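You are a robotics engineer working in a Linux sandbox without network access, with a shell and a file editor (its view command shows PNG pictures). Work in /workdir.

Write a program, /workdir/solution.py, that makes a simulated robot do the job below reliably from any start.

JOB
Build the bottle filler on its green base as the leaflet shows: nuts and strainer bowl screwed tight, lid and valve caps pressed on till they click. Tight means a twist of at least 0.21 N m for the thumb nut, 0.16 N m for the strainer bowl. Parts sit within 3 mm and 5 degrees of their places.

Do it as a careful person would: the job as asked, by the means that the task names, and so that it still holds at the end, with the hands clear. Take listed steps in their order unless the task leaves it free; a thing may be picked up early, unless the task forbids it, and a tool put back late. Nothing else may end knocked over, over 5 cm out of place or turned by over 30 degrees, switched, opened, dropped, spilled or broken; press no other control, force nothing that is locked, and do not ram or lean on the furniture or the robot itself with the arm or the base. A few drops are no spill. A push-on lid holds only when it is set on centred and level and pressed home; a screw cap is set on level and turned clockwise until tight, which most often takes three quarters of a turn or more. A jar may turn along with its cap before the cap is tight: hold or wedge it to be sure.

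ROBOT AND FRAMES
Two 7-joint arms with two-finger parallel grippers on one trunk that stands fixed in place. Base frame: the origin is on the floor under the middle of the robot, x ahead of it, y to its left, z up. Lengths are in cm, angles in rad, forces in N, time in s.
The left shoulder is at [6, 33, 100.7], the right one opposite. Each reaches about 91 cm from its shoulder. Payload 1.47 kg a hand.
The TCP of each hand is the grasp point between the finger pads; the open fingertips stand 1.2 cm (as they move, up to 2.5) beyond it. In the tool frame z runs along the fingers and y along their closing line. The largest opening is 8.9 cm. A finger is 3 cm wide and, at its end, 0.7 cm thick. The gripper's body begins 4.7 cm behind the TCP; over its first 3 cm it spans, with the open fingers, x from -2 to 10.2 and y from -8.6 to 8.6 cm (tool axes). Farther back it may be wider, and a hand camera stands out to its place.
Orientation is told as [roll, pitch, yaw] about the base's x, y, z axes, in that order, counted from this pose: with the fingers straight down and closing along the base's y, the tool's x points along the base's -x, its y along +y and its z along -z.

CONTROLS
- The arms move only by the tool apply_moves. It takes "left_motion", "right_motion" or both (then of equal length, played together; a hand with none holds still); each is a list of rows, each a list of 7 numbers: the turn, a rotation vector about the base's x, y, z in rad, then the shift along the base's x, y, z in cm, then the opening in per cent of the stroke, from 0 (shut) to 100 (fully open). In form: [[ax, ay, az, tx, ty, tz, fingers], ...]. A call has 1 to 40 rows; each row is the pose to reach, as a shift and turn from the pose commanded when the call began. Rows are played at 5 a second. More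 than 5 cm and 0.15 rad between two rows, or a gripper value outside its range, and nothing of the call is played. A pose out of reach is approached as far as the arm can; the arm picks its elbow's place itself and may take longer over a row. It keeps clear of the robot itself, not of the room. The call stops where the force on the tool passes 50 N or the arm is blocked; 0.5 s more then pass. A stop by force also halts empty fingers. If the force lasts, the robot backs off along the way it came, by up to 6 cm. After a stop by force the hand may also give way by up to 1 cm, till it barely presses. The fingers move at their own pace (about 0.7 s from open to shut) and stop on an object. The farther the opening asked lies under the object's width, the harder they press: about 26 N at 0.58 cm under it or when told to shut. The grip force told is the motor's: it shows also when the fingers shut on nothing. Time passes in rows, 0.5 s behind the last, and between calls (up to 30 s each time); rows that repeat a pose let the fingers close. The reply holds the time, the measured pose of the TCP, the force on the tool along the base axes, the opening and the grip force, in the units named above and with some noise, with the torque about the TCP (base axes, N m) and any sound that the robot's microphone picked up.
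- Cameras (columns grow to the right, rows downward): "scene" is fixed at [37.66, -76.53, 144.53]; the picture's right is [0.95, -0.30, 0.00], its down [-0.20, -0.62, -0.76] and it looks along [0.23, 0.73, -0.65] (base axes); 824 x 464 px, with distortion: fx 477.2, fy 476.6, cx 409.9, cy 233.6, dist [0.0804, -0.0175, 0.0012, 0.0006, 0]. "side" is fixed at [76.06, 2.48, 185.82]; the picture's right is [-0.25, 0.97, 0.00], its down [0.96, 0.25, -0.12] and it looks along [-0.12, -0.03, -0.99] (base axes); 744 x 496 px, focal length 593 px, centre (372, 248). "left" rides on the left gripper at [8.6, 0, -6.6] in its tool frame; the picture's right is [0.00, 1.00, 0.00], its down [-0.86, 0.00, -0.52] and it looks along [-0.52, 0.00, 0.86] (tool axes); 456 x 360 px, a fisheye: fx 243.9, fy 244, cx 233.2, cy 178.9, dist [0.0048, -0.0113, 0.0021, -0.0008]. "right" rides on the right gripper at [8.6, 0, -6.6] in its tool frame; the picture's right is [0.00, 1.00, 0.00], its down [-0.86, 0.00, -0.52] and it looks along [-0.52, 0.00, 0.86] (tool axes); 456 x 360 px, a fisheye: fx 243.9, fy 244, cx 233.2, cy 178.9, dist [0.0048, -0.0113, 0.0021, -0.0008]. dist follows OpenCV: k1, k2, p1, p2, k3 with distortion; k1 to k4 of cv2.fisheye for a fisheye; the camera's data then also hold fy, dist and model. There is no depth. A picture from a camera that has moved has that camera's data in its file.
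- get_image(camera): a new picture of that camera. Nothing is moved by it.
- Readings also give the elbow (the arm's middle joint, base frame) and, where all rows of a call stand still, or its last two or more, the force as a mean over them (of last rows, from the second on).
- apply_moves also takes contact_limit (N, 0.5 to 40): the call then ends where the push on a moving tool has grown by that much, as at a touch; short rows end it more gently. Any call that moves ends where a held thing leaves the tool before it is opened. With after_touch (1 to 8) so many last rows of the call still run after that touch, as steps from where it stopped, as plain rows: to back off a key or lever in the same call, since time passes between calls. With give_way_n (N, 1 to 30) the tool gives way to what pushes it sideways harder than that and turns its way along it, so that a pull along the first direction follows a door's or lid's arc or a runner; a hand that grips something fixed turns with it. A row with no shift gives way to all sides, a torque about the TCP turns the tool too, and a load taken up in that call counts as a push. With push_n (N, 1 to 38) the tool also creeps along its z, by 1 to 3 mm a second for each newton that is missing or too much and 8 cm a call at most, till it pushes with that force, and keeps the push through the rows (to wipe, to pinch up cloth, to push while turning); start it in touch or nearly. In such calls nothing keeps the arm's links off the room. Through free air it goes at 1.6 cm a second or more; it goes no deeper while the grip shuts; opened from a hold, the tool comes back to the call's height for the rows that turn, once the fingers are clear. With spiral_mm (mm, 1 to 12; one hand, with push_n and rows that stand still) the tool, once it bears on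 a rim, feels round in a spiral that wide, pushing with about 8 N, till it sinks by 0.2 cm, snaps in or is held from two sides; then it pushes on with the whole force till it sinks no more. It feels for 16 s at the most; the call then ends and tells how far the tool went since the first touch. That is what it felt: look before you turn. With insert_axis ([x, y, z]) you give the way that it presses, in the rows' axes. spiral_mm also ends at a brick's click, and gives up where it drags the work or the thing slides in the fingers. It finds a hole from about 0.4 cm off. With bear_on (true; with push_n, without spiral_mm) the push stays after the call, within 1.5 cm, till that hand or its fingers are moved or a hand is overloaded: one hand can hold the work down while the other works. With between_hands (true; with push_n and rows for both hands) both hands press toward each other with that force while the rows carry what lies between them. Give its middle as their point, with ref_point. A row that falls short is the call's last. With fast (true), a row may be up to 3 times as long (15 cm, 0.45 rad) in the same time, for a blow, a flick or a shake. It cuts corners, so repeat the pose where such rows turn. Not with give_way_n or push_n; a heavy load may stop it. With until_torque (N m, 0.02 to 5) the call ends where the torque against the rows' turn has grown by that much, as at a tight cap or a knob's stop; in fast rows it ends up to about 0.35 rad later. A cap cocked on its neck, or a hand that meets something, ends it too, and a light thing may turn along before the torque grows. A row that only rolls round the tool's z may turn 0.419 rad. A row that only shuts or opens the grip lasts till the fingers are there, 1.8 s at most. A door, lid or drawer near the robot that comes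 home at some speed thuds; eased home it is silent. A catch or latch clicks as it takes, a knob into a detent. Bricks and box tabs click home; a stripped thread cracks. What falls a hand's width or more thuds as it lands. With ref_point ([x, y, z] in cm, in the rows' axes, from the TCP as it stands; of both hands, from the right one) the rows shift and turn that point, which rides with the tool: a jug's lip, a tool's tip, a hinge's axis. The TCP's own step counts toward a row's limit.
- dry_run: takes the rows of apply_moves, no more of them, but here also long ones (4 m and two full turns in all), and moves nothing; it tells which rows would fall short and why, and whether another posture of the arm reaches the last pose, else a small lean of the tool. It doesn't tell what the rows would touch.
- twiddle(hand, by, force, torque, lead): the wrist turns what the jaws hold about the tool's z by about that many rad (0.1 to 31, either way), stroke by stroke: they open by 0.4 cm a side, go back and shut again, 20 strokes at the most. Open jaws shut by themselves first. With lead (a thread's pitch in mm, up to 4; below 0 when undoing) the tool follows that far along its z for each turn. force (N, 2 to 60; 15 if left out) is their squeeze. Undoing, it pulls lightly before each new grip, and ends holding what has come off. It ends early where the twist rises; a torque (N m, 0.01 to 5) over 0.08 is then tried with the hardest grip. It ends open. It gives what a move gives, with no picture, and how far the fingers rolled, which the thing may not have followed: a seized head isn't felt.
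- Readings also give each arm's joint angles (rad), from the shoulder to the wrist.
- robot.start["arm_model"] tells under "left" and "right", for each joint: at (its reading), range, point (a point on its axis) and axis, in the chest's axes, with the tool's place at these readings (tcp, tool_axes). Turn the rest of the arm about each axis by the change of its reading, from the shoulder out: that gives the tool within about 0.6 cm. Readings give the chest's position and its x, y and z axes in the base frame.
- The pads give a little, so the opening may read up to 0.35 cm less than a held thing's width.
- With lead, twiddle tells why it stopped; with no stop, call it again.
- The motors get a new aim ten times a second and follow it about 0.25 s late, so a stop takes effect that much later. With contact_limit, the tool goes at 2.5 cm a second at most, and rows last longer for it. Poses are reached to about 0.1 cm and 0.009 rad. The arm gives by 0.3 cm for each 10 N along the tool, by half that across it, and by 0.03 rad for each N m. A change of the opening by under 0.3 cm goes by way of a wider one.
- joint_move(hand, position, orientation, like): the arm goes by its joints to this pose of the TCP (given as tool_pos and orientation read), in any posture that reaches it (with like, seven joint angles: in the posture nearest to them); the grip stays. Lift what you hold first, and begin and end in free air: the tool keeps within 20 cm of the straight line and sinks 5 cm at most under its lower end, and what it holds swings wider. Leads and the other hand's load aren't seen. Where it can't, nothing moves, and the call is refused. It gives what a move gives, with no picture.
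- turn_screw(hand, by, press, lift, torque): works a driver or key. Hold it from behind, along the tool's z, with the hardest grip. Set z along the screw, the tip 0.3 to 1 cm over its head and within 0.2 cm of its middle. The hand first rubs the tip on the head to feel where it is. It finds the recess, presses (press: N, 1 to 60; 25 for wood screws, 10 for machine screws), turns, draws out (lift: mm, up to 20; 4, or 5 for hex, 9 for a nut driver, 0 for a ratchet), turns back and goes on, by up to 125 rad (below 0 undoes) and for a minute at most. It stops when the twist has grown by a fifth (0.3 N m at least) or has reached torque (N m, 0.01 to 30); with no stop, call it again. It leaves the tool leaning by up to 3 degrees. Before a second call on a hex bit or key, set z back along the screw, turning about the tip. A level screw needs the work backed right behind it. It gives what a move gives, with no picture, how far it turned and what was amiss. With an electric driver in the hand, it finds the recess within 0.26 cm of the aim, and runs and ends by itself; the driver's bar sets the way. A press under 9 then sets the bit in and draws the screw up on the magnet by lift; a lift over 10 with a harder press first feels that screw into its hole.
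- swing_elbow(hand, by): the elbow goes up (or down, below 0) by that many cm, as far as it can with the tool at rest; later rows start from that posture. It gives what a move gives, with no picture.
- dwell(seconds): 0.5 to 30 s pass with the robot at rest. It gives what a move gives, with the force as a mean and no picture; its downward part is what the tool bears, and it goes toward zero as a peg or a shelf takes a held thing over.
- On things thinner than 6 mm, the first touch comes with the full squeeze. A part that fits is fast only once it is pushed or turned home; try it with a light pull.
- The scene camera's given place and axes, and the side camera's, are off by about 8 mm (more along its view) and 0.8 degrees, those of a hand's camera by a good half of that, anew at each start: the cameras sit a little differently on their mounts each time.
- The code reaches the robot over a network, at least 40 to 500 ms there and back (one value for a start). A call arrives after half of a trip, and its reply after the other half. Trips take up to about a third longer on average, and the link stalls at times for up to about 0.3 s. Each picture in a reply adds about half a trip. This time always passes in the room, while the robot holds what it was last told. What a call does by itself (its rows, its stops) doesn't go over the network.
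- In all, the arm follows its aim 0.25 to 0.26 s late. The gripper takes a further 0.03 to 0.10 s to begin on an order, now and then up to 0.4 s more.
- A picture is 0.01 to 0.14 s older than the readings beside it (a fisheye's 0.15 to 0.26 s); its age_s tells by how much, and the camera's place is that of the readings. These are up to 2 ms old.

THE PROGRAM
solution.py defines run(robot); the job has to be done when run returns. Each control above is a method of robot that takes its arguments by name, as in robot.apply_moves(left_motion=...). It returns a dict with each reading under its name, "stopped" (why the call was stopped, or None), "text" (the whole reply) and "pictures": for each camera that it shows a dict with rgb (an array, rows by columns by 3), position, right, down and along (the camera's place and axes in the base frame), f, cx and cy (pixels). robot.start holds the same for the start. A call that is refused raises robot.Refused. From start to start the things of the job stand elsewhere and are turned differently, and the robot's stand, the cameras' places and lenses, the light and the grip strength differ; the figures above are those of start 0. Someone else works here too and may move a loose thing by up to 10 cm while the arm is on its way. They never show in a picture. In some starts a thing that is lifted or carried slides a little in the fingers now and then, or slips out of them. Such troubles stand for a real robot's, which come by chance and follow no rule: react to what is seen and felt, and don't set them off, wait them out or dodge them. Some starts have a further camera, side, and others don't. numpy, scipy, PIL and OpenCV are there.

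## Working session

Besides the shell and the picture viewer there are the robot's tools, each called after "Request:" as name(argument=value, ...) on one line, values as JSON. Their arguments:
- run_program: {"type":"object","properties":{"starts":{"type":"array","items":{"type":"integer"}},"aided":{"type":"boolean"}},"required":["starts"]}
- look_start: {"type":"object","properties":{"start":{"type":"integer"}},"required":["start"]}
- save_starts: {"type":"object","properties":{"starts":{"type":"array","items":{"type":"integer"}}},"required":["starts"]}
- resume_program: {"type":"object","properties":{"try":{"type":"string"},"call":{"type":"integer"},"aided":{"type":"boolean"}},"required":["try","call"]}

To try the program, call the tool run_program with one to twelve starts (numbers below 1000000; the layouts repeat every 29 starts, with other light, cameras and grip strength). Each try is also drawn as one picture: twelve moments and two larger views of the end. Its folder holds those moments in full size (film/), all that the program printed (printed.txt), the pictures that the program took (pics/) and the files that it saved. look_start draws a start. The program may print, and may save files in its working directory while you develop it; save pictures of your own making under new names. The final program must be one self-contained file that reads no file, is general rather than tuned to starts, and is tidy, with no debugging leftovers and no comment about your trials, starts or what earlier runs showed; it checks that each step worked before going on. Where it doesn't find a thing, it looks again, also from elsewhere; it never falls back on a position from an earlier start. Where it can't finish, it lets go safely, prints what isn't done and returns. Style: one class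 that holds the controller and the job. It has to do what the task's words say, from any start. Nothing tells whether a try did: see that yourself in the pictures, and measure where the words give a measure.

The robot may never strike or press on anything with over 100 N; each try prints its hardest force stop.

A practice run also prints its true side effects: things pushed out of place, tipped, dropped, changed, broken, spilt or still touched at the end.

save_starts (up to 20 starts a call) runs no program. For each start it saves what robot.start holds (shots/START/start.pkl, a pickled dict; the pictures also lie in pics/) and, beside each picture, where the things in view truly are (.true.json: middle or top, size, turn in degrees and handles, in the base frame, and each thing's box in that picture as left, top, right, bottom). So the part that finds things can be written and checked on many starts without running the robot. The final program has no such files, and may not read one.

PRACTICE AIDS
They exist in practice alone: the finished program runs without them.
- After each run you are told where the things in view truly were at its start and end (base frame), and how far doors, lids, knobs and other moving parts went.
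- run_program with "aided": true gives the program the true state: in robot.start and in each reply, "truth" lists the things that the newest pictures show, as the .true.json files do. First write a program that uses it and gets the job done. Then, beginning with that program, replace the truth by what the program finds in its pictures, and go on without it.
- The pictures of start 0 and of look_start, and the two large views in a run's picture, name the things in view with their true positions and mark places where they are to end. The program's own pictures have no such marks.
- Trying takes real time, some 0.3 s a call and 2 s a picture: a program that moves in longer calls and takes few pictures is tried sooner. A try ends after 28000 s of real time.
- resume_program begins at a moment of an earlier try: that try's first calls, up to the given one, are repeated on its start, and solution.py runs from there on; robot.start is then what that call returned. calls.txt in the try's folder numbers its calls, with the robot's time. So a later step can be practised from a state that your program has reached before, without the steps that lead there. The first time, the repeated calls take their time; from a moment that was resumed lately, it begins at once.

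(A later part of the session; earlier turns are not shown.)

```bash
cd /workdir; ls; wc -l src/*; cat build.py; cat src/a_head.py
```

```text
b1.py
b2.py
b3.py
b4.py
b5.py
b6.py
ba.py
build.py
c1.py
dev.py
e1.py
ed.py
ev.py
f1.py
geo.py
lib0.py
mock.py
mont.py
pics
q.py
runs
sh.py
shots
solution.py
src
start0
t1.py
t10.py
t2.py
t3.py
t4.py
t5.py
t6.py
t7.py
t8.py
t9.py
u1.py
u2.py
v
w1.py
w2.py
w3.py
w4.py
w5.py
w6.py
w7.py
w8.py
x1.py
  297 src/a_head.py
  373 src/b_see.py
  289 src/c_move.py
  451 src/d_job.py
   90 src/z_dev.py
 1500 total
"""build.py [run call [code-or-file]]  -> solution.py with the development aids"""
import sys,glob,base64,os
s=''.join(open(f).read() for f in sorted(glob.glob('/workdir/src/[a-z]_*.py')))
if len(sys.argv)==2: s=s.replace('FRESH = "j.work()"','FRESH = %r'%sys.argv[1])
if len(sys.argv)>2:
    f=[f for f in sorted(glob.glob('/workdir/runs/%s/state_*.pkl'%sys.argv[1])) if int(f[-8:-4])<=int(sys.argv[2])][-1]
    code=sys.argv[3] if len(sys.argv)>3 else "j.work()"
    if os.path.exists(code): code=open(code).read()
    s=s.replace('RESUME = None','RESUME = %r'%((int(sys.argv[2]),base64.b64encode(open(f,'rb').read()).decode(),code),))
open('/workdir/solution.py','w').write(s)
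compile(s,'solution.py','exec')
"""Builds the bottle filler on its green base, in the order of the leaflet.

The hand cameras are calibrated on the base. Parts are found by their colour and
measured by fitting their edges: on the bench, in the fingers and once in place.
Lengths are in cm; yaw, tilt and lean are in degrees.
"""
import re
from functools import lru_cache, partial
from types import SimpleNamespace as Record

import cv2
import numpy as np
from scipy.ndimage import gaussian_filter1d
from scipy.optimize import least_squares
from scipy.spatial.transform import Rotation

HANDS = ("left", "right")
UP = np.array([0.0, 0.0, 1.0])
FINGERS_DOWN = np.diag([-1.0, 1.0, -1.0])
STROKE = 8.9
SPREAD = 1.0
FRONT = 50.5
SHOULDERS = {"left": (6.0, 33.0, 0.0), "right": (6.0, -33.0, 0.0)}


def frame(position=(0, 0, 0), turn=(0, 0, 0)):
    """A pose from a position and turns about x, y and z."""
    pose = np.eye(4)
    pose[:3, :3] = Rotation.from_euler("xyz", turn, degrees=True).as_matrix()
    pose[:3, 3] = position
    return pose


def tool_frame(position, yaw, tilt=0.0, roll=0.0):
    """A hand's pose. With a tilt above 0 the fingers point toward the camera's side."""
    pose = frame(position, (roll, tilt, yaw))
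    pose[:3, :3] = pose[:3, :3] @ FINGERS_DOWN
    return pose


def tool_angles(pose):
    roll, tilt, yaw = Rotation.from_matrix(pose[:3, :3] @ FINGERS_DOWN).as_euler("xyz", degrees=True)
    return np.array([yaw % 360, tilt, roll])


def nudge(step):
    """A pose from a shift and a rotation vector."""
    pose = np.eye(4)
    pose[:3, :3] = Rotation.from_rotvec(np.array(step[3:6], float)).as_matrix()
    pose[:3, 3] = step[:3]
    return pose


def shifted(pose, by):
    pose = pose.copy()
    pose[:3, 3] += by
    return pose


def place(pose, points):
    points = np.asarray(points)
    return (points.reshape(-1, 3) @ pose[:3, :3].T + pose[:3, 3]).reshape(points.shape)


def inverse(pose):
    return np.linalg.inv(pose)


def yaw_of(pose):
    return np.degrees(np.arctan2(pose[1, 0], pose[0, 0]))


def lean_of(pose):
    return np.degrees(np.arccos(np.clip(pose[2, 2], -1, 1)))


def box(hx, hy, z0, z1, x=0.0, y=0.0):
    """A solid: middle, half sizes and whether it is round."""
    return x, y, (z0 + z1) / 2, hx, hy, (z1 - z0) / 2, False


def drum(radius, z0, z1, x=0.0, y=0.0):
    return x, y, (z0 + z1) / 2, radius, radius, (z1 - z0) / 2, True


def line(start, end, spacing=0.4):
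    """Points along an edge, each with the edge's direction."""
    start, end = np.array(start, float), np.array(end, float)
    length = np.linalg.norm(end - start)
    count = max(2, int(length / spacing))
    points = start + (end - start) * ((np.arange(count) + 1) / (count + 1))[:, None]
    return np.hstack([points, np.tile((end - start) / length, (count, 1))])


def ring(radius, z, x=0.0, y=0.0, spacing=0.22):
    angle = np.linspace(0, 2 * np.pi, max(8, int(2 * np.pi * radius / spacing)), endpoint=False)
    cos, sin, zero = np.cos(angle), np.sin(angle), 0 * angle
    return np.column_stack([x + radius * cos, y + radius * sin, z + zero, -sin, cos, zero])


def oblong(hx, hy, z, x=0.0, y=0.0, spacing=0.4):
    corners = [(x + a * hx, y + b * hy, z) for a, b in ((1, 1), (-1, 1), (-1, -1), (1, -1))]
    return np.vstack([line(corners[i - 1], corners[i], spacing) for i in range(4)])


def outline(solid, z, grow=0.0, spacing=1.0):
    x, y, _, hx, hy, _, is_round = solid
    if is_round:
        return ring(hx + grow, z, x, y, spacing)[:, :3]
    corners = [(x + a * (hx + grow), y + b * (hy + grow), z) for a in (-1, 1) for b in (-1, 1)]
    return np.vstack([corners, oblong(hx + grow, hy + grow, z, x, y, spacing)[:, :3]])


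def skin(solid, spacing=1.2, grow=0.0):
    """Points on a solid's surface."""
    x, y, z, _, _, hz, _ = solid
    hz = max(hz + grow, 0.0)
    levels = np.linspace(z - hz, z + hz, 2 + int(2 * hz / spacing))
    return np.vstack([outline(solid, level, grow, spacing) for level in levels] + [[x, y, z - hz], [x, y, z + hz]])


@lru_cache(maxsize=None)
def hull(solid):
    return np.vstack([outline(solid, solid[2] + side * solid[5], 0.1, 2.0) for side in (-1, 1)])


def distance(solids, points):
    """How far each point lies outside the nearest solid; below 0 inside."""
    offset = np.abs(points[..., None, :] - solids[:, :3])
    radius = solids[:, 3] * solids[:, 6]
    ex, ey = offset[..., 0] - solids[:, 3] + radius, offset[..., 1] - solids[:, 4] + radius
    flat = np.hypot(np.maximum(ex, 0), np.maximum(ey, 0)) + np.minimum(np.maximum(ex, ey), 0) - radius
    high = offset[..., 2] - solids[:, 5]
    return (np.hypot(np.maximum(flat, 0), np.maximum(high, 0)) + np.minimum(np.maximum(flat, high), 0)).min(-1)


def hidden(solids, eye, points, grow):
    """Whether a solid lies between each point and the eye."""
    ray = (eye - points)[:, None] + 1e-9
    start = points[:, None] - solids[:, :3]
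    half = solids[:, 3:6] + grow
    first, second = (-half - start) / ray, (half - start) / ray
    enter, leave = np.minimum(first, second).max(-1), np.maximum(first, second).min(-1)
    a = (ray[..., :2] ** 2).sum(-1)
    b = (ray[..., :2] * start[..., :2]).sum(-1)
    root = np.sqrt(np.maximum(b * b - a * ((start[..., :2] ** 2).sum(-1) - half[:, 0] ** 2), 0))
    is_round = solids[:, 6] > 0
    enter = np.where(is_round, np.maximum(enter, (-b - root) / a), enter)
    leave = np.where(is_round, np.minimum(leave, (-b + root) / a), leave)
    return ((leave > np.maximum(enter, 0)) & (enter < 1)).any(1)


def fingertip(opening):
    """How far the fingertips stand beyond the TCP: the fingers swing on links."""
    return np.sqrt(5.5 ** 2 - (opening / 2 - 0.9) ** 2) - 3.0


def hand_solids(opening):
    """The fingers, body and camera of a hand, in its tool frame."""
    tip, inner = fingertip(opening), opening / 2
    solids = []
    for side in (-1, 1):
        solids += [box(1.55, 0.37, tip - 4.0, tip, y=side * (inner + 0.37)),
                   box(1.0, 0.35, tip - 4.0, tip - 1.1, y=side * (inner + 1.0)),
                   box(1.5, 0.95, tip - 7.0, tip - 4.0, y=side * (inner + 1.0)),
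                   box(0.9, 0.8, tip - 7.0, tip - 4.6, y=side * (inner + 2.5)),
                   box(0.8, 0.8, tip - 8.0, tip - 5.8, y=side * (inner + 3.9))]
    return solids + [box(2.7, 5.2, -9.0, -4.7, x=0.3), box(3.6, 5.0, -15.0, -9.0), drum(4.4, -28.0, -15.0),
                     box(1.3, 2.0, -12.0, -8.3, x=-4.3), box(1.9, 1.7, -10.0, -6.3, x=9.3)]


@lru_cache(maxsize=None)
def hand_shape(opening):
    solids = hand_solids(opening)
    return np.array(solids, float), np.vstack([skin(solid, 0.6 if solid[4] < 0.5 else 2.0) for solid in solids])


def between(start, end, pace, turn=0.13):
    """Evenly spaced tool poses up to end. The yaw never passes 0, where the wrist has its stop."""
    angles = tool_angles(start), tool_angles(end)
    shift = end[:3, 3] - start[:3, 3]
    count = int(max(np.linalg.norm(shift) / pace, np.radians(np.abs(angles[1] - angles[0]).sum()) / turn)) + 1
    return [tool_frame(start[:3, 3] + share * shift, *(angles[0] + share * (angles[1] - angles[0])))
            for share in np.arange(1, count + 1) / count]


def step_to(start, end):
    """The rotation vector and the shift, along the base's axes, from one pose to another."""
    return np.r_[Rotation.from_matrix(end[:3, :3] @ start[:3, :3].T).as_rotvec(), end[:3, 3] - start[:3, 3]]


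def stepped(pose, step):
    return shifted(frame(pose[:3, 3]) @ nudge([0, 0, 0, *step[:3]]) @ frame(-pose[:3, 3]) @ pose, step[3:])


def grasp_frame(width, low, tilt, sideways=False):
    """A tool pose whose pads, shut to this width, span the z axis with their low corner at the given height.
    Sideways, they also stay off the bench while the thing lies on its side."""
    pose, tip = tool_frame((0, 0, 0), 0, tilt), fingertip(width)
    across, *corners = place(pose, [(-0.8 * np.clip(tilt / 30, -1, 1), 0, tip), (-1.5, 0, tip), (1.5, 0, tip)])
    if sideways:
        side = -np.sign(tilt)
        across[0] = side * (max(side * corner[0] for corner in corners) - min(width / 2 - 0.35, 1.3))
    return shifted(pose, (-across[0], 0, low - min(corner[2] for corner in corners)))


def kind(name, colour, solids, edges, walls=(), patch=None, turns=(0,), leans=(0,), grip=(None, None, None)):
    """A sort of thing, with its origin under its middle and its length along y.

    edges and walls (radius, from, to) are what a camera sees of it; patch is the solid that shows its
    colour; turns are the yaws at which it looks the same (None: all) and leans those at which it can
    rest. grip is the width that the fingers span, and the height on it that they have to stay above:
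    while it stands, and once it has fallen over.
    """
    patch = patch or solids[0]
    spacing, slack = max(0.8, max(patch[3:6]) / 6), max(0.2, patch[3] / 12, patch[4] / 40)
    points = np.vstack([skin(solid, 1.5 * spacing) for solid in solids])
    return Record(name=name, colour=colour, solids=np.array(solids, float), edges=np.vstack(edges), walls=walls,
                  skin=points, middle=(points.max(0) + points.min(0)) / 2, half=np.ptp(points, axis=0) / 2,
                  core=skin(patch, spacing, -slack), height=points[:, 2].max(), turns=turns, leans=leans,
                  halo=np.array([outline(patch, patch[2] + side * patch[5], slack + 0.5, spacing) for side in (-1, 1)]),
                  width=grip[0], hold_above=grip[1], pinch=grip[2])


def resting(sort, lean):
    """The pose of a thing that rests at this lean on the plane z = 0."""
    pose = frame(turn=(0, lean, 0))
    if sort is LEAFLET:
        return shifted(pose, 0.6 * UP)
    return shifted(pose, (-place(pose, sort.core)[:, 0].mean(), 0, -place(pose, sort.skin)[:, 2].min()))


def new_thing(sort, pose, sunk=0.0):
    """sunk is how deep it stands in its holder; trace, its edges as the camera saw them when it was gripped;
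    missed, once it isn't where it was last seen, says near what point and in which seats to look for it."""
    return Record(kind=sort, pose=pose, sunk=sunk, missed=None, built=sort.width is None, trace=None)


def new_seat(pose, depth=0.0, hands=HANDS, tilts=range(0, 61, 5), slack=0.5, drop=0.0, tray=False, fasten=None):
    """Where a thing is to be let go. depth is how far it goes in, slack how high it may stop and still be in,
    and drop how far it sinks from there by itself. In a tray, one end may catch on the rim."""
    return Record(pose=pose, depth=depth, hands=hands, tilts=tilts, slack=slack, drop=drop, tray=tray, fasten=fasten)


SOCKETS = {"left": 13.5, "right": -13.5}
STATIONS = (-9.0, -3.5, 2.0)
INLET = 7.75
PLATE = 1.0

BASE = kind("base", "green",
            [box(4.5, 17, 0, PLATE), box(3.4, 8.45, PLATE, 1.55, y=-3.5)]
            + [box(1.8, 1.8, PLATE, 4.2, y=y) for y in SOCKETS.values()],
            [oblong(4.47, 16.97, 0.88, spacing=0.6), oblong(0.83, 2.83, PLATE, -2.18, 8.4, 0.3),
             oblong(3.37, 8.46, 1.48, y=-3.5, spacing=0.8), oblong(3.04, 8.03, 1.41, y=-3.5, spacing=0.8)]
            + [oblong(half, half, z, y=y) for y in SOCKETS.values() for half, z in ((1.79, 4.07), (1.39, 4.17))]
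            + [ring(0.33, PLATE, x, y) for x in (-3.51, 3.51) for y in (-16.09, 16.09)])
LEAFLET = kind("leaflet", "paper", [box(14.9, 20.8, -0.4, 0, x=14.9)], [oblong(14.9, 20.8, 0, x=14.9, spacing=0.8)],
               leans=(-60,))
RACK = kind("rack", "brown", [box(2.0, 7.4, 0, 7.0), box(2.0, 4.9, 0, 3.8, y=12.3)],
            [oblong(2.0, 7.4, 7.0), oblong(2.0, 4.9, 3.8, y=12.3)] + [ring(1.27, 8.3, y=y) for y in (-4.8, 0, 4.8)])
PAN = kind("drip pan", "orange", [box(2.8, 7.8, 0, 1.8)],
           [oblong(2.8, 7.83, 1.65), oblong(2.52, 7.52, 1.7, spacing=0.6)], turns=(0, 180), grip=(5.6, 0.85, 1.3))
NEST = kind("bottle nest", "dark", [box(2.4, 7.4, 0, 2.8)],
            [oblong(2.39, 7.38, 2.72), oblong(2.39, 7.38, 0.03)]
            + [ring(1.7, 2.8, y=y, spacing=0.35) for y in (-5.5, 0, 5.5)], turns=(0, 180), grip=(4.8, 1.7, 2.2))
BOTTLE = kind("bottle", "pale", [drum(1.5, 0, 5.4), drum(1.15, 5.4, 6.6), drum(0.92, 6.6, 8.2)],
              [ring(1.44, 0.15), ring(1.49, 3.05), ring(1.5, 5.1), ring(0.9, 8.2)],
              walls=[(1.5, 0.4, 5.2), (0.92, 7.0, 8.1)], turns=None, leans=(0, 90), grip=(3.0, 3.0, 2.8))
COLUMN = kind("column", "steel", [box(1.25, 1.25, 0, 13), drum(0.4, 13, 17)],
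              [oblong(1.23, 1.23, 12.95, spacing=0.25), ring(0.36, 16.9)]
              + [line((x, y, 0), (x, y, 13), 0.6) for x in (-1.23, 1.23) for y in (-1.23, 1.23)],
              walls=[(0.4, 13.2, 16.8)], turns=(0, 90, 180, 270), leans=(0, 90), grip=(2.5, 10.6, 5.5))
MANIFOLD = kind("manifold", "white", [box(1.8, 15.5, 0, 2.55), drum(0.85, 2.55, 3.8, y=INLET)],
                [oblong(1.82, 15.52, 2.52, spacing=0.6), ring(0.56, 3.75, y=INLET), ring(0.85, 3.7, y=INLET)]
                + [ring(0.55, 2.55, y=y) for y in SOCKETS.values()] + [ring(1.02, 2.55, y=y) for y in STATIONS],
                patch=box(1.8, 15.5, 2.3, 2.55), grip=(3.6, 0.35, 1.5))
NUT = kind("thumb nut", "dark", [drum(1.52, 0.5, 1.7), drum(1.15, 0, 0.5)],
           [ring(1.48, 1.58), ring(0.36, 1.66), ring(1.5, 0.55), ring(1.14, 0.02)],
           walls=[(1.52, 0.6, 1.5)], turns=None, leans=(0, 90, 180), grip=(3.05, 0.3, 0.3))
BOWL = kind("strainer bowl", "pale", [drum(2.6, 1.4, 5.9), drum(1.9, 0, 1.4)],
            [ring(2.6, 5.85), ring(2.38, 5.9), ring(2.52, 1.42), ring(1.9, 0.05)], walls=[(2.6, 1.8, 5.7)],
            turns=None, leans=(0, 90, 180), grip=(5.2, 2.4, 1.8))
STRAINER = kind("strainer", "orange", [drum(2.2, 0, 3.8)], [ring(2.17, 3.72), ring(1.87, 3.78), ring(2.2, 3.15)],
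                walls=[(2.15, 0.4, 3.4)], patch=drum(2.2, 3.5, 3.8), turns=None, leans=(0, 90, 180),
                grip=(4.4, 2.7, 1.2))
LID = kind("lid", "blue", [drum(2.87, 0, 1.3), drum(0.6, 1.3, 3.6)],
           [ring(2.85, 1.22), ring(2.87, 0.03), ring(0.31, 3.6), ring(0.75, 1.3)],
           walls=[(2.87, 0.1, 1.1), (0.56, 1.6, 3.4)], turns=None, grip=(5.74, 0.25, 0.25))
SPOUT = kind("spout", "brass", [drum(1.3, 6.0, 7.4), drum(0.5, 7.4, 8.6), drum(0.9, 3.2, 6.0), drum(0.4, 0, 3.2)],
             [ring(1.26, 7.33), ring(0.47, 8.45), ring(1.3, 6.05)], walls=[(1.3, 6.1, 7.2), (0.5, 7.5, 8.4)],
             turns=None, leans=(0, 81.5), grip=(2.6, 6.25, 6.2))
CAP = kind("valve cap", "red", [drum(1.48, 0.6, 2.0), drum(1.1, 0, 0.6)],
           [ring(1.46, 1.8), ring(1.46, 0.65), ring(1.05, 0.02)], walls=[(1.47, 0.7, 1.7)],
           turns=None, leans=(0, 90, 180), grip=(2.95, 0.5, 0.3))

LOOSE = [(PAN, 1), (NEST, 1), (MANIFOLD, 1), (BOWL, 1), (LID, 1), (STRAINER, 1), (BOTTLE, 3), (NUT, 2), (CAP, 3)]
RACK_SLOTS = [(COLUMN, (0, y, 0.6), 3.2) for y in (9.8, 15.0)] + [(SPOUT, (0, y, 1.0), 6.0) for y in (-4.8, 0, 4.8)]
```

```bash
cd /workdir; cat src/b_see.py
```

```text
class BottleFiller:
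    """Sees, moves the arms and does the job."""

    def __init__(self, robot):
        self.robot = robot
        self.reading = robot.start
        self.random = np.random.default_rng(0)
        self.bench = 74.0
        self.region = (48, 92, -58, 56)
        self.things = []
        self.base = None
        self.done = 0
        self.arm_error = {hand: np.zeros(3) for hand in HANDS}
        self.mount = {hand: inverse(self.measured(hand)) @ self.camera_pose(robot.start["pictures"][hand])
                      for hand in HANDS}
        self.aim = {hand: self.measured(hand) for hand in HANDS}
        self.samples = {hand: 1 for hand in HANDS}
        self.shoulder = {hand: np.add(robot.start["chest position"], SHOULDERS[hand]) for hand in HANDS}
        self.opening = {hand: STROKE for hand in HANDS}
        self.held = None
        self.snapped = False

    # ---------------------------------------------------------------- pictures

    def measured(self, hand):
        roll, tilt, yaw = np.degrees(self.reading[hand + "_orientation"])
        return tool_frame(self.reading[hand + "_tool_pos"] + self.arm_error[hand], yaw, tilt, roll)

    @staticmethod
    def camera_pose(picture):
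        axes = np.array([picture["right"], picture["down"], picture["along"]]).T
        return nudge([*picture["position"], *Rotation.from_matrix(axes).as_rotvec()])

    def look(self, hand):
        picture = self.robot.get_image(camera=hand)["pictures"][hand]
        told = shifted(self.measured(hand), -self.arm_error[hand])
        return self.make_view(hand, picture, told, self.reading[hand + "_grip_width"])

    def make_view(self, hand, picture, told, opening):
        """A picture prepared for use. told is the hand's pose as the robot told it."""
        rgb = np.asarray(picture["rgb"], np.float32)
        rows, columns = np.indices(rgb.shape[:2])
        u, v = (columns - picture["cx"]) / picture["f"], (rows - picture["cy"]) / picture["f"]
        angle = np.hypot(u, v)
        lit = angle < 0.95
        lit[:4] = lit[-4:] = lit[:, :4] = lit[:, -4:] = False
        view = Record(hand=hand, lens=picture, told=told, lit=lit,
                      fingers=np.array(hand_solids(opening)[:11], float),
                      tone=cv2.GaussianBlur(np.sqrt(rgb * 255), (0, 0), 0.6))
        eye = self.eye(view)
        rays = np.stack([u, v, np.cos(angle) / np.sinc(angle / np.pi)], -1) @ eye[:3, :3].T
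        ground = eye[:3, 3] + rays * (self.bench - eye[2, 3]) / np.minimum(rays[..., 2:], -0.01)
        wood = (np.abs(ground[..., :2] - (FRONT + 18, 0)) < (17, 54)).all(2) & self.open_pixels(view)
        view.colours = self.sort_colours(rgb, wood if wood.sum() > 300 else lit)
        return view

    @staticmethod
    def sort_colours(rgb, wood):
        """Masks of the parts' colours, judged against the bench's wood so that the light doesn't matter."""
        ratio = np.log(cv2.GaussianBlur(rgb, (0, 0), 0.7) + 6)
        tint = ratio - ratio.mean(2, keepdims=True)
        odd = np.linalg.norm(tint[wood] - np.median(tint[wood], axis=0), axis=1)
        ratio -= np.median(ratio[wood][odd <= np.median(odd)], axis=0)
        light, red, blue = ratio.mean(2), ratio[..., 0] - ratio[..., 1], ratio[..., 2] - ratio[..., 1]
        white = (light > 0.02) & (blue > 0.07) & (red > -0.2) & (red < -0.02)
        return {"red": (red > 0.3) & (blue > 0.04),
                "orange": (red > 0.24) & (blue < -0.02) & (red > -0.45 * blue),
                "brass": (blue < -0.35) & (red < -0.45 * blue),
                "brown": (red > 0.08) & (red < 0.4) & (blue < -0.05) & (light < -0.1),
                "green": (red < -0.24) & (blue < 0.18),
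                "blue": (red < -0.2) & (blue > 0.37),
                "pale": (red < -0.13) & (blue > 0.17) & (blue < 0.52) & (light > -0.6),
                "dark": (light < -0.33) & (np.abs(red + 0.08) < 0.14) & ((blue > 0.05) | (light < -1.1)),
                "steel": (np.abs(red) < 0.14) & (blue > -0.03) & ((blue > 0.045) | (light < -0.2)),
                "white": white,
                "paper": cv2.morphologyEx(white.astype(np.uint8), cv2.MORPH_CLOSE, np.ones((15, 15))) > 0}

    def tool(self, view):
        """Where the hand was when its camera took the picture."""
        return shifted(view.told, self.arm_error[view.hand])

    def eye(self, view):
        return self.tool(view) @ self.mount[view.hand]

    def project(self, view, points):
        x, y, z = np.moveaxis(place(inverse(self.eye(view)), points), -1, 0)
        across = np.sqrt(x * x + y * y) + 1e-9
        angle = np.arctan2(across, z)
        lens, square = view.lens, np.minimum(angle, 1.3) ** 2
        k1, k2, k3, k4 = lens["dist"]
        bent = angle * (1 + square * (k1 + square * (k2 + square * (k3 + square * k4)))) / across
        return np.stack([lens["f"] * x * bent + lens["cx"], lens["fy"] * y * bent + lens["cy"]], -1)

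    @staticmethod
    def pick_pixels(mask, pixels):
        pixels = np.rint(pixels).astype(int)
        return mask[np.clip(pixels[..., 1], 0, mask.shape[0] - 1), np.clip(pixels[..., 0], 0, mask.shape[1] - 1)]

    def in_sight(self, view, points, of):
        """Which points of a thing the camera sees past the fingers and other things. The bowl shows what it holds."""
        eye = self.eye(view)[:3, 3]
        seen = self.pick_pixels(view.lit, self.project(view, points))
        blocks = [(view.fingers, self.tool(view), 0.12)]
        blocks += [(thing.kind.solids, thing.pose, -0.05) for thing in self.things
                   if thing is not of and not thing.missed and not (thing.kind is BOWL and of.kind is STRAINER)]
        for solids, pose, grow in blocks:
            back = inverse(pose)
            seen &= ~hidden(solids, place(back, eye), place(back, points), grow)
        return seen

    # ---------------------------------------------------------------- measuring by edges

    def visible_edges(self, view, thing, pose):
        """The thing's edges and outlines that this view shows, in the thing's frame."""
        if thing.trace is not None:
            return thing.trace
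        eye = place(inverse(pose), self.eye(view)[:3, 3])
        edges, away = [thing.kind.edges], np.hypot(eye[0], eye[1])
        for radius, z0, z1 in thing.kind.walls:
            for side in (-1, 1) if away > 1.5 * radius else ():
                angle = np.arctan2(eye[1], eye[0]) + side * np.arccos(radius / away)
                x, y = radius * np.cos(angle), radius * np.sin(angle)
                edges.append(line((x, y, z0), (x, y, z1), 0.25))
        edges = np.vstack(edges)
        shown = ~hidden(thing.kind.solids, eye, edges[:, :3], -0.16)
        return edges[shown & self.in_sight(view, place(pose, edges[:, :3]), thing)]

    def edge_profiles(self, view, edges, pose, reach):
        """The picture's contrast across each edge point, in half pixels out to reach on both sides."""
        pixels = self.project(view, place(pose, edges[:, :3]))
        along = self.project(view, place(pose, edges[:, :3] + 0.02 * edges[:, 3:])) - pixels
        along /= np.linalg.norm(along, axis=1, keepdims=True) + 1e-9
        across = along[:, ::-1] * (-1, 1)
        steps = np.arange(-2 * reach - 1, 2 * reach + 2) / 2
        tone = 0
        for side in (-1, 0, 1):
            at = ((pixels + side * along)[:, None] + across[:, None] * steps[:, None]).astype(np.float32)
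            tone = tone + cv2.remap(view.tone, at[..., 0], at[..., 1], cv2.INTER_LINEAR) / 3
        return pixels, across, np.linalg.norm(tone[:, 2:] - tone[:, :-2], axis=2)

    def match_edges(self, view, edges, pose, reach):
        """The nearest clear edge of the picture for each point: pixel, normal and whether there is one."""
        pixels, across, contrast = self.edge_profiles(view, edges, pose, reach)
        steps = np.arange(-2 * reach + 1, 2 * reach) / 2
        before, here, after = contrast[:, :-2], contrast[:, 1:-1], contrast[:, 2:]
        peaks = here * (here >= np.maximum(before, after)) * (here > 3) * np.exp(-1.4 * (steps / reach) ** 2)
        best = np.arange(len(edges)), peaks.argmax(1)
        bend = before[best] - 2 * here[best] + after[best] - 1e-9
        offset = steps[best[1]] + np.clip(0.25 * (before[best] - after[best]) / bend, -0.5, 0.5)
        return pixels + across * offset[:, None], across, peaks.max(1) > 0

    def fit(self, views, thing, doubt, axes=None, start=None, loyal=0.0):
        """Fits a thing's edges to pictures. doubt says how far it may have shifted and turned along
        the axes (the base's, at the thing's middle, unless given). Returns the pose and the share of
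        its edge points that agree. A pose away from the start has to agree better by loyal."""
        start = thing.pose if start is None else start
        axes = frame(place(start, thing.kind.solids[0, :3])) if axes is None else axes
        free = np.diag(doubt)[np.flatnonzero(doubt)]
        local = inverse(axes) @ start

        def posed(amounts):
            return axes @ nudge(amounts @ free) @ local

        def sighted(amounts):
            seen = [(view, self.visible_edges(view, thing, posed(amounts))) for view in views]
            return [(view, edges) for view, edges in seen if len(edges) >= 12]

        def gather(measure, seen, amounts, reach):
            parts = [measure(view, edges, posed(amounts), reach) for view, edges in seen]
            return [np.concatenate(part) for part in zip(*parts)]

        def slopes(seen, amounts, across):
            poses = [posed(amounts + step) for step in np.vstack([0 * amounts, 0.01 * np.eye(len(free))])]
            pixels = np.hstack([self.project(view, [place(pose, edges[:, :3]) for pose in poses])
                                for view, edges in seen])
            return ((pixels[1:] - pixels[0]) * across).sum(2).T / 0.01, pixels[0]

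        def sampled(amounts):
            for scale in (1.0, 0.4, 0.15):
                seen = sighted(amounts)
                if not seen:
                    break
                _, across, contrast = gather(self.edge_profiles, seen, amounts, 24)
                slope, _ = slopes(seen, amounts, across)
                blur = max(0.6, scale * np.median(np.linalg.norm(slope, axis=1)) / 5)
                contrast = gaussian_filter1d(contrast / (contrast + 15), 2 * blur, axis=1)
                trials = scale * self.random.normal(size=(300 * len(free), len(free)))
                trials[0] = 0
                steps = np.clip(np.rint(48 + 2 * trials @ slope.T).astype(int), 0, 96)
                score = contrast[np.arange(len(slope)), steps].mean(1) - 0.003 * ((amounts + trials) ** 2).sum(1)
                amounts = amounts + trials[score.argmax()]
            return amounts

        def refined(amounts):
            seen = sighted(amounts)
            if not seen:
                return Record(pose=start, agree=0.0, count=0)
            for reach in (3, 2, 2):
                found, across, good = gather(self.match_edges, seen, amounts, reach)
                for _ in range(3):
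                    slope, pixels = slopes(seen, amounts, across)
                    miss = ((found - pixels) * across).sum(1)
                    weight = good / (1 + (miss / 0.7) ** 2)
                    normal = slope.T @ (slope * weight[:, None]) + np.eye(len(free))
                    amounts = amounts + np.linalg.solve(normal, slope.T @ (weight * miss) - amounts)
            return Record(pose=posed(amounts), agree=np.mean(good & (np.abs(miss) < 1.1)), count=len(miss))

        near, far = refined(np.zeros(len(free))), refined(sampled(np.zeros(len(free))))
        return far if far.agree > near.agree + loyal else near

    def fit_standing(self, views, thing):
        """Fits a thing that keeps its height and its lean."""
        size, turn = max(0.35, thing.kind.solids[0, 4] / 25), 0.03 * (thing.kind.turns is not None)
        if thing.kind.width and 10 < lean_of(thing.pose) < 170:
            size, turn = 0.5, 0.1
        doubt = np.array([size, size, 0, 0, 0, turn])
        return self.fit(views, thing, doubt, start=self.fit(views, thing, doubt).pose)

    def traced(self, view, thing, pose):
        """The edges that this view shows of the thing near the pose, just where it shows them."""
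        edges = self.visible_edges(view, thing, pose)
        found, across, good = self.match_edges(view, edges, pose, 2)
        points, along = place(pose, edges[:, :3]), edges[:, 3:] @ pose[:3, :3].T
        sideways = np.cross(along, points - self.eye(view)[:3, 3])
        sideways /= np.linalg.norm(sideways, axis=1, keepdims=True)
        pixels = self.project(view, points)
        rate = ((self.project(view, points + 0.01 * sideways) - pixels) * across).sum(1) / 0.01
        points += sideways * (((found - pixels) * across).sum(1) / rate)[:, None]
        return np.hstack([place(inverse(thing.pose), points), along @ thing.pose[:3, :3]])[good]

    def colour_share(self, view, thing, pose):
        """How much of the thing's patch has its colour in this view; None if the view hardly shows it."""
        core = place(pose, thing.kind.core)
        shown = self.in_sight(view, core, thing)
        if shown.mean() < 0.5:
            return None
        return self.pick_pixels(view.colours[thing.kind.colour], self.project(view, core[shown])).mean()

    # ---------------------------------------------------------------- finding by colour

    def open_pixels(self, view):
        """The pixels that show neither the fingers nor a known thing."""
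        covers = [(view.fingers, self.tool(view))]
        covers += [(thing.kind.solids, thing.pose) for thing in self.things if not thing.missed]
        mask = view.lit.astype(np.uint8)
        for solids, pose in covers:
            for solid in solids:
                pixels = self.project(view, place(pose, hull(tuple(solid))))
                if self.pick_pixels(view.lit, pixels).any():
                    cv2.fillConvexPoly(mask, cv2.convexHull(np.rint(pixels).astype(np.int32)), 0)
        return mask > 0

    def spots(self, views, sort, rest, yaws):
        """Poses on the bench where the views show a patch of this sort's colour and size, best first."""
        step = max(0.3, sort.solids[0, 3] / 15)
        near, far, right, left = self.region
        near += 24 * (sort is LEAFLET)
        grid = np.mgrid[near:far:step, right:left:step, self.bench:self.bench + 0.5].reshape(3, -1).T
        core, halo = place(rest, sort.core), place(rest, sort.halo)
        middle = core[core[:, 2] < core[:, 2].min() + 9].mean(0)
        masks = [self.open_pixels(view) for view in views]
        masks = [(view, clear, view.colours[sort.colour] & clear) for view, clear in zip(views, masks)]
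        votes = [self.pick_pixels(cv2.blur(colour.astype(np.float32), (15, 15)), self.project(view, grid + middle))
                 for view, _, colour in masks]
        grid = grid[np.argsort(-np.sum(votes, 0))[:min(4000, (np.max(votes, 0) > 0.25).sum())]]
        if not len(grid):
            return []

        def score(at, yaw, thin=1):
            turn = frame(turn=(0, 0, yaw))
            inner, outer = at[:, None] + place(turn, core[::thin]), at[:, None, None] + place(turn, halo[:, ::thin])
            hits = total = most = 0
            for view, clear, colour in masks:
                inside, around = self.project(view, inner), self.project(view, outer)
                shown = self.pick_pixels(clear, inside).mean(1)
                weight = shown / np.linalg.norm(at - self.eye(view)[:3, 3], axis=1) ** 4
                spill = self.pick_pixels(colour, around).all(1).mean(1)
                hits = hits + weight * (self.pick_pixels(colour, inside).mean(1) - spill)
                total, most = total + weight * shown, np.maximum(most, shown)
            return hits / (total + 1e-12) * np.minimum(1, most / (0.4 if sort is LEAFLET else 0.7))

        rough = np.array([score(grid, yaw, len(core) // 12 | 1) for yaw in yaws[::2]])
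        turns, rough = np.array(yaws[::2])[rough.argmax(0)], rough.max(0)
        found = []
        while rough.max() > 0.4 and len(found) < 6:
            best = rough.argmax()
            close = np.linalg.norm(grid - grid[best], axis=1) < max(1.6 * sort.solids[0, 3], 0.5 * sort.solids[0, 4])
            at = grid[close][np.argsort(-rough[close])[:80]]
            tried = [yaw for yaw in yaws if abs(yaw - turns[best]) < 7]
            fine = np.array([score(at, yaw) for yaw in tried])
            row = fine.max(1).argmax()
            found.append((fine.max(), frame(at[fine[row] > fine.max() - 0.02].mean(0), (0, 0, tried[row]))))
            rough[close] = 0
        return sorted(found, key=lambda spot: -spot[0])

    def candidates(self, views, sort, lean, count):
        """The likeliest poses of such things resting at this lean, each with a score from colour and edges."""
        rest = resting(sort, lean)
        if sort.turns is None:
            yaws = (0,) if lean % 180 == 0 else np.arange(0, 360 if lean > 90 else 180, 6)
        else:
            yaws = np.arange(-33, 34, 3) if sort.width is None else np.arange(-90, 90, 3)
        found = []
        for score, spot in self.spots(views, sort, rest, yaws)[:count]:
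            if score < 0.45:
                break
            nearest = sorted(views, key=lambda view: np.linalg.norm(self.eye(view)[:2, 3] - spot[:2, 3]))[:3]
            for turn in (0, 180) if sort is MANIFOLD or 0 < lean <= 90 else (0,):
                result = self.fit_standing(nearest, new_thing(sort, spot @ frame(turn=(0, 0, turn)) @ rest))
                self.note("candidate", sort.name, score, result)
                if result.agree > 0.4 and score + result.agree > (1.65 if sort.colour in ("white", "steel") else 1.1):
                    found.append((score + 2 * result.agree + 0.1 * (lean == 0), result.pose))
        return found

    def find(self, views, sort, count, fallen=False):
        """Adds things of this sort from the views until count of them are known. Says whether they are."""
        def wanted():
            return count - sum(not thing.missed for thing in self.all_of(sort))

        leans = () if wanted() <= 0 else sort.leans if fallen else sort.leans[:1]
        found = sum((self.candidates(views, sort, lean, wanted() + 1) for lean in leans), [])
        for _, pose in sorted(found, key=lambda candidate: -candidate[0]):
            inside = place(pose, np.vstack([sort.core, sort.solids[:, :3]]))
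            if wanted() > 0 and all(distance(other.kind.solids, place(inverse(other.pose), inside)).min() > -0.3
                                    for other in self.things if not other.missed):
                self.adopt(new_thing(sort, pose))
        return wanted() <= 0

    def all_of(self, sort, built=None):
        return [thing for thing in self.things if thing.kind is sort and built in (None, thing.built)]

    def adopt(self, found):
        """A find takes the place of the nearest thing of its sort that was missed, or is a new thing."""
        missed = [thing for thing in self.things if thing.kind is found.kind and thing.missed]
        if missed:
            thing = min(missed, key=lambda thing: np.linalg.norm(thing.missed.near - found.pose[:2, 3]))
            thing.pose, thing.missed, thing.sunk, thing.built = found.pose, None, 0.0, False
        else:
            self.things.append(found)

    # ---------------------------------------------------------------- calibration

    def calibrate(self, views):
        """Finds the base's pose, how each camera really sits on its hand, and how far the arms disagree."""
        base, mount, matches = self.base, self.mount, []
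        for view in views:
            result = self.fit([view], base, np.array([0.7, 0.7, 0.7, 0, 0, 0.01]))
            result = self.fit([view], base, np.array([0.2, 0.2, 0.3, 0.01, 0.01, 0.01]), start=result.pose)
            self.note('view', view.hand, result)
            if result.agree > 0.5 and result.count > 60:
                edges = self.visible_edges(view, base, result.pose)
                matches.append((view, edges, *self.match_edges(view, edges, result.pose, 2)))

        def misses(values):
            base.pose = frame(values[:3], (0, 0, values[3]))
            self.mount = {"left": mount["left"] @ nudge(values[4:10]), "right": mount["right"] @ nudge(values[10:16])}
            self.arm_error = dict(zip(HANDS, (values[16:], -values[16:])))
            parts = [values[4:] / ([1.0, 1.0, 1.0, 0.02, 0.02, 0.02] * 2 + [0.3] * 3)]
            for view, edges, found, across, good in matches:
                parts.append(((self.project(view, place(base.pose, edges[:, :3])) - found) * across).sum(1)[good])
            return np.concatenate(parts)

        values = np.array([*base.pose[:3, 3], yaw_of(base.pose)] + [0.0] * 15)
        sizes = [1.0] * 4 + [1.0, 1.0, 1.0, 0.02, 0.02, 0.02] * 2 + [1.0] * 3
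        for scale in (3.0, 0.6, 0.5, 0.5):
            values = least_squares(misses, values, loss="cauchy", f_scale=scale, x_scale=sizes).x
            misses(values)
            matches = [(view, edges, *self.match_edges(view, edges, base.pose, 2)) for view, edges, *_ in matches]
        self.bench = values[2]
        self.note('calibration', values, np.median(np.abs(misses(values))))
        return all(sum(match[0].hand == hand for match in matches) >= 3 for hand in HANDS)
```

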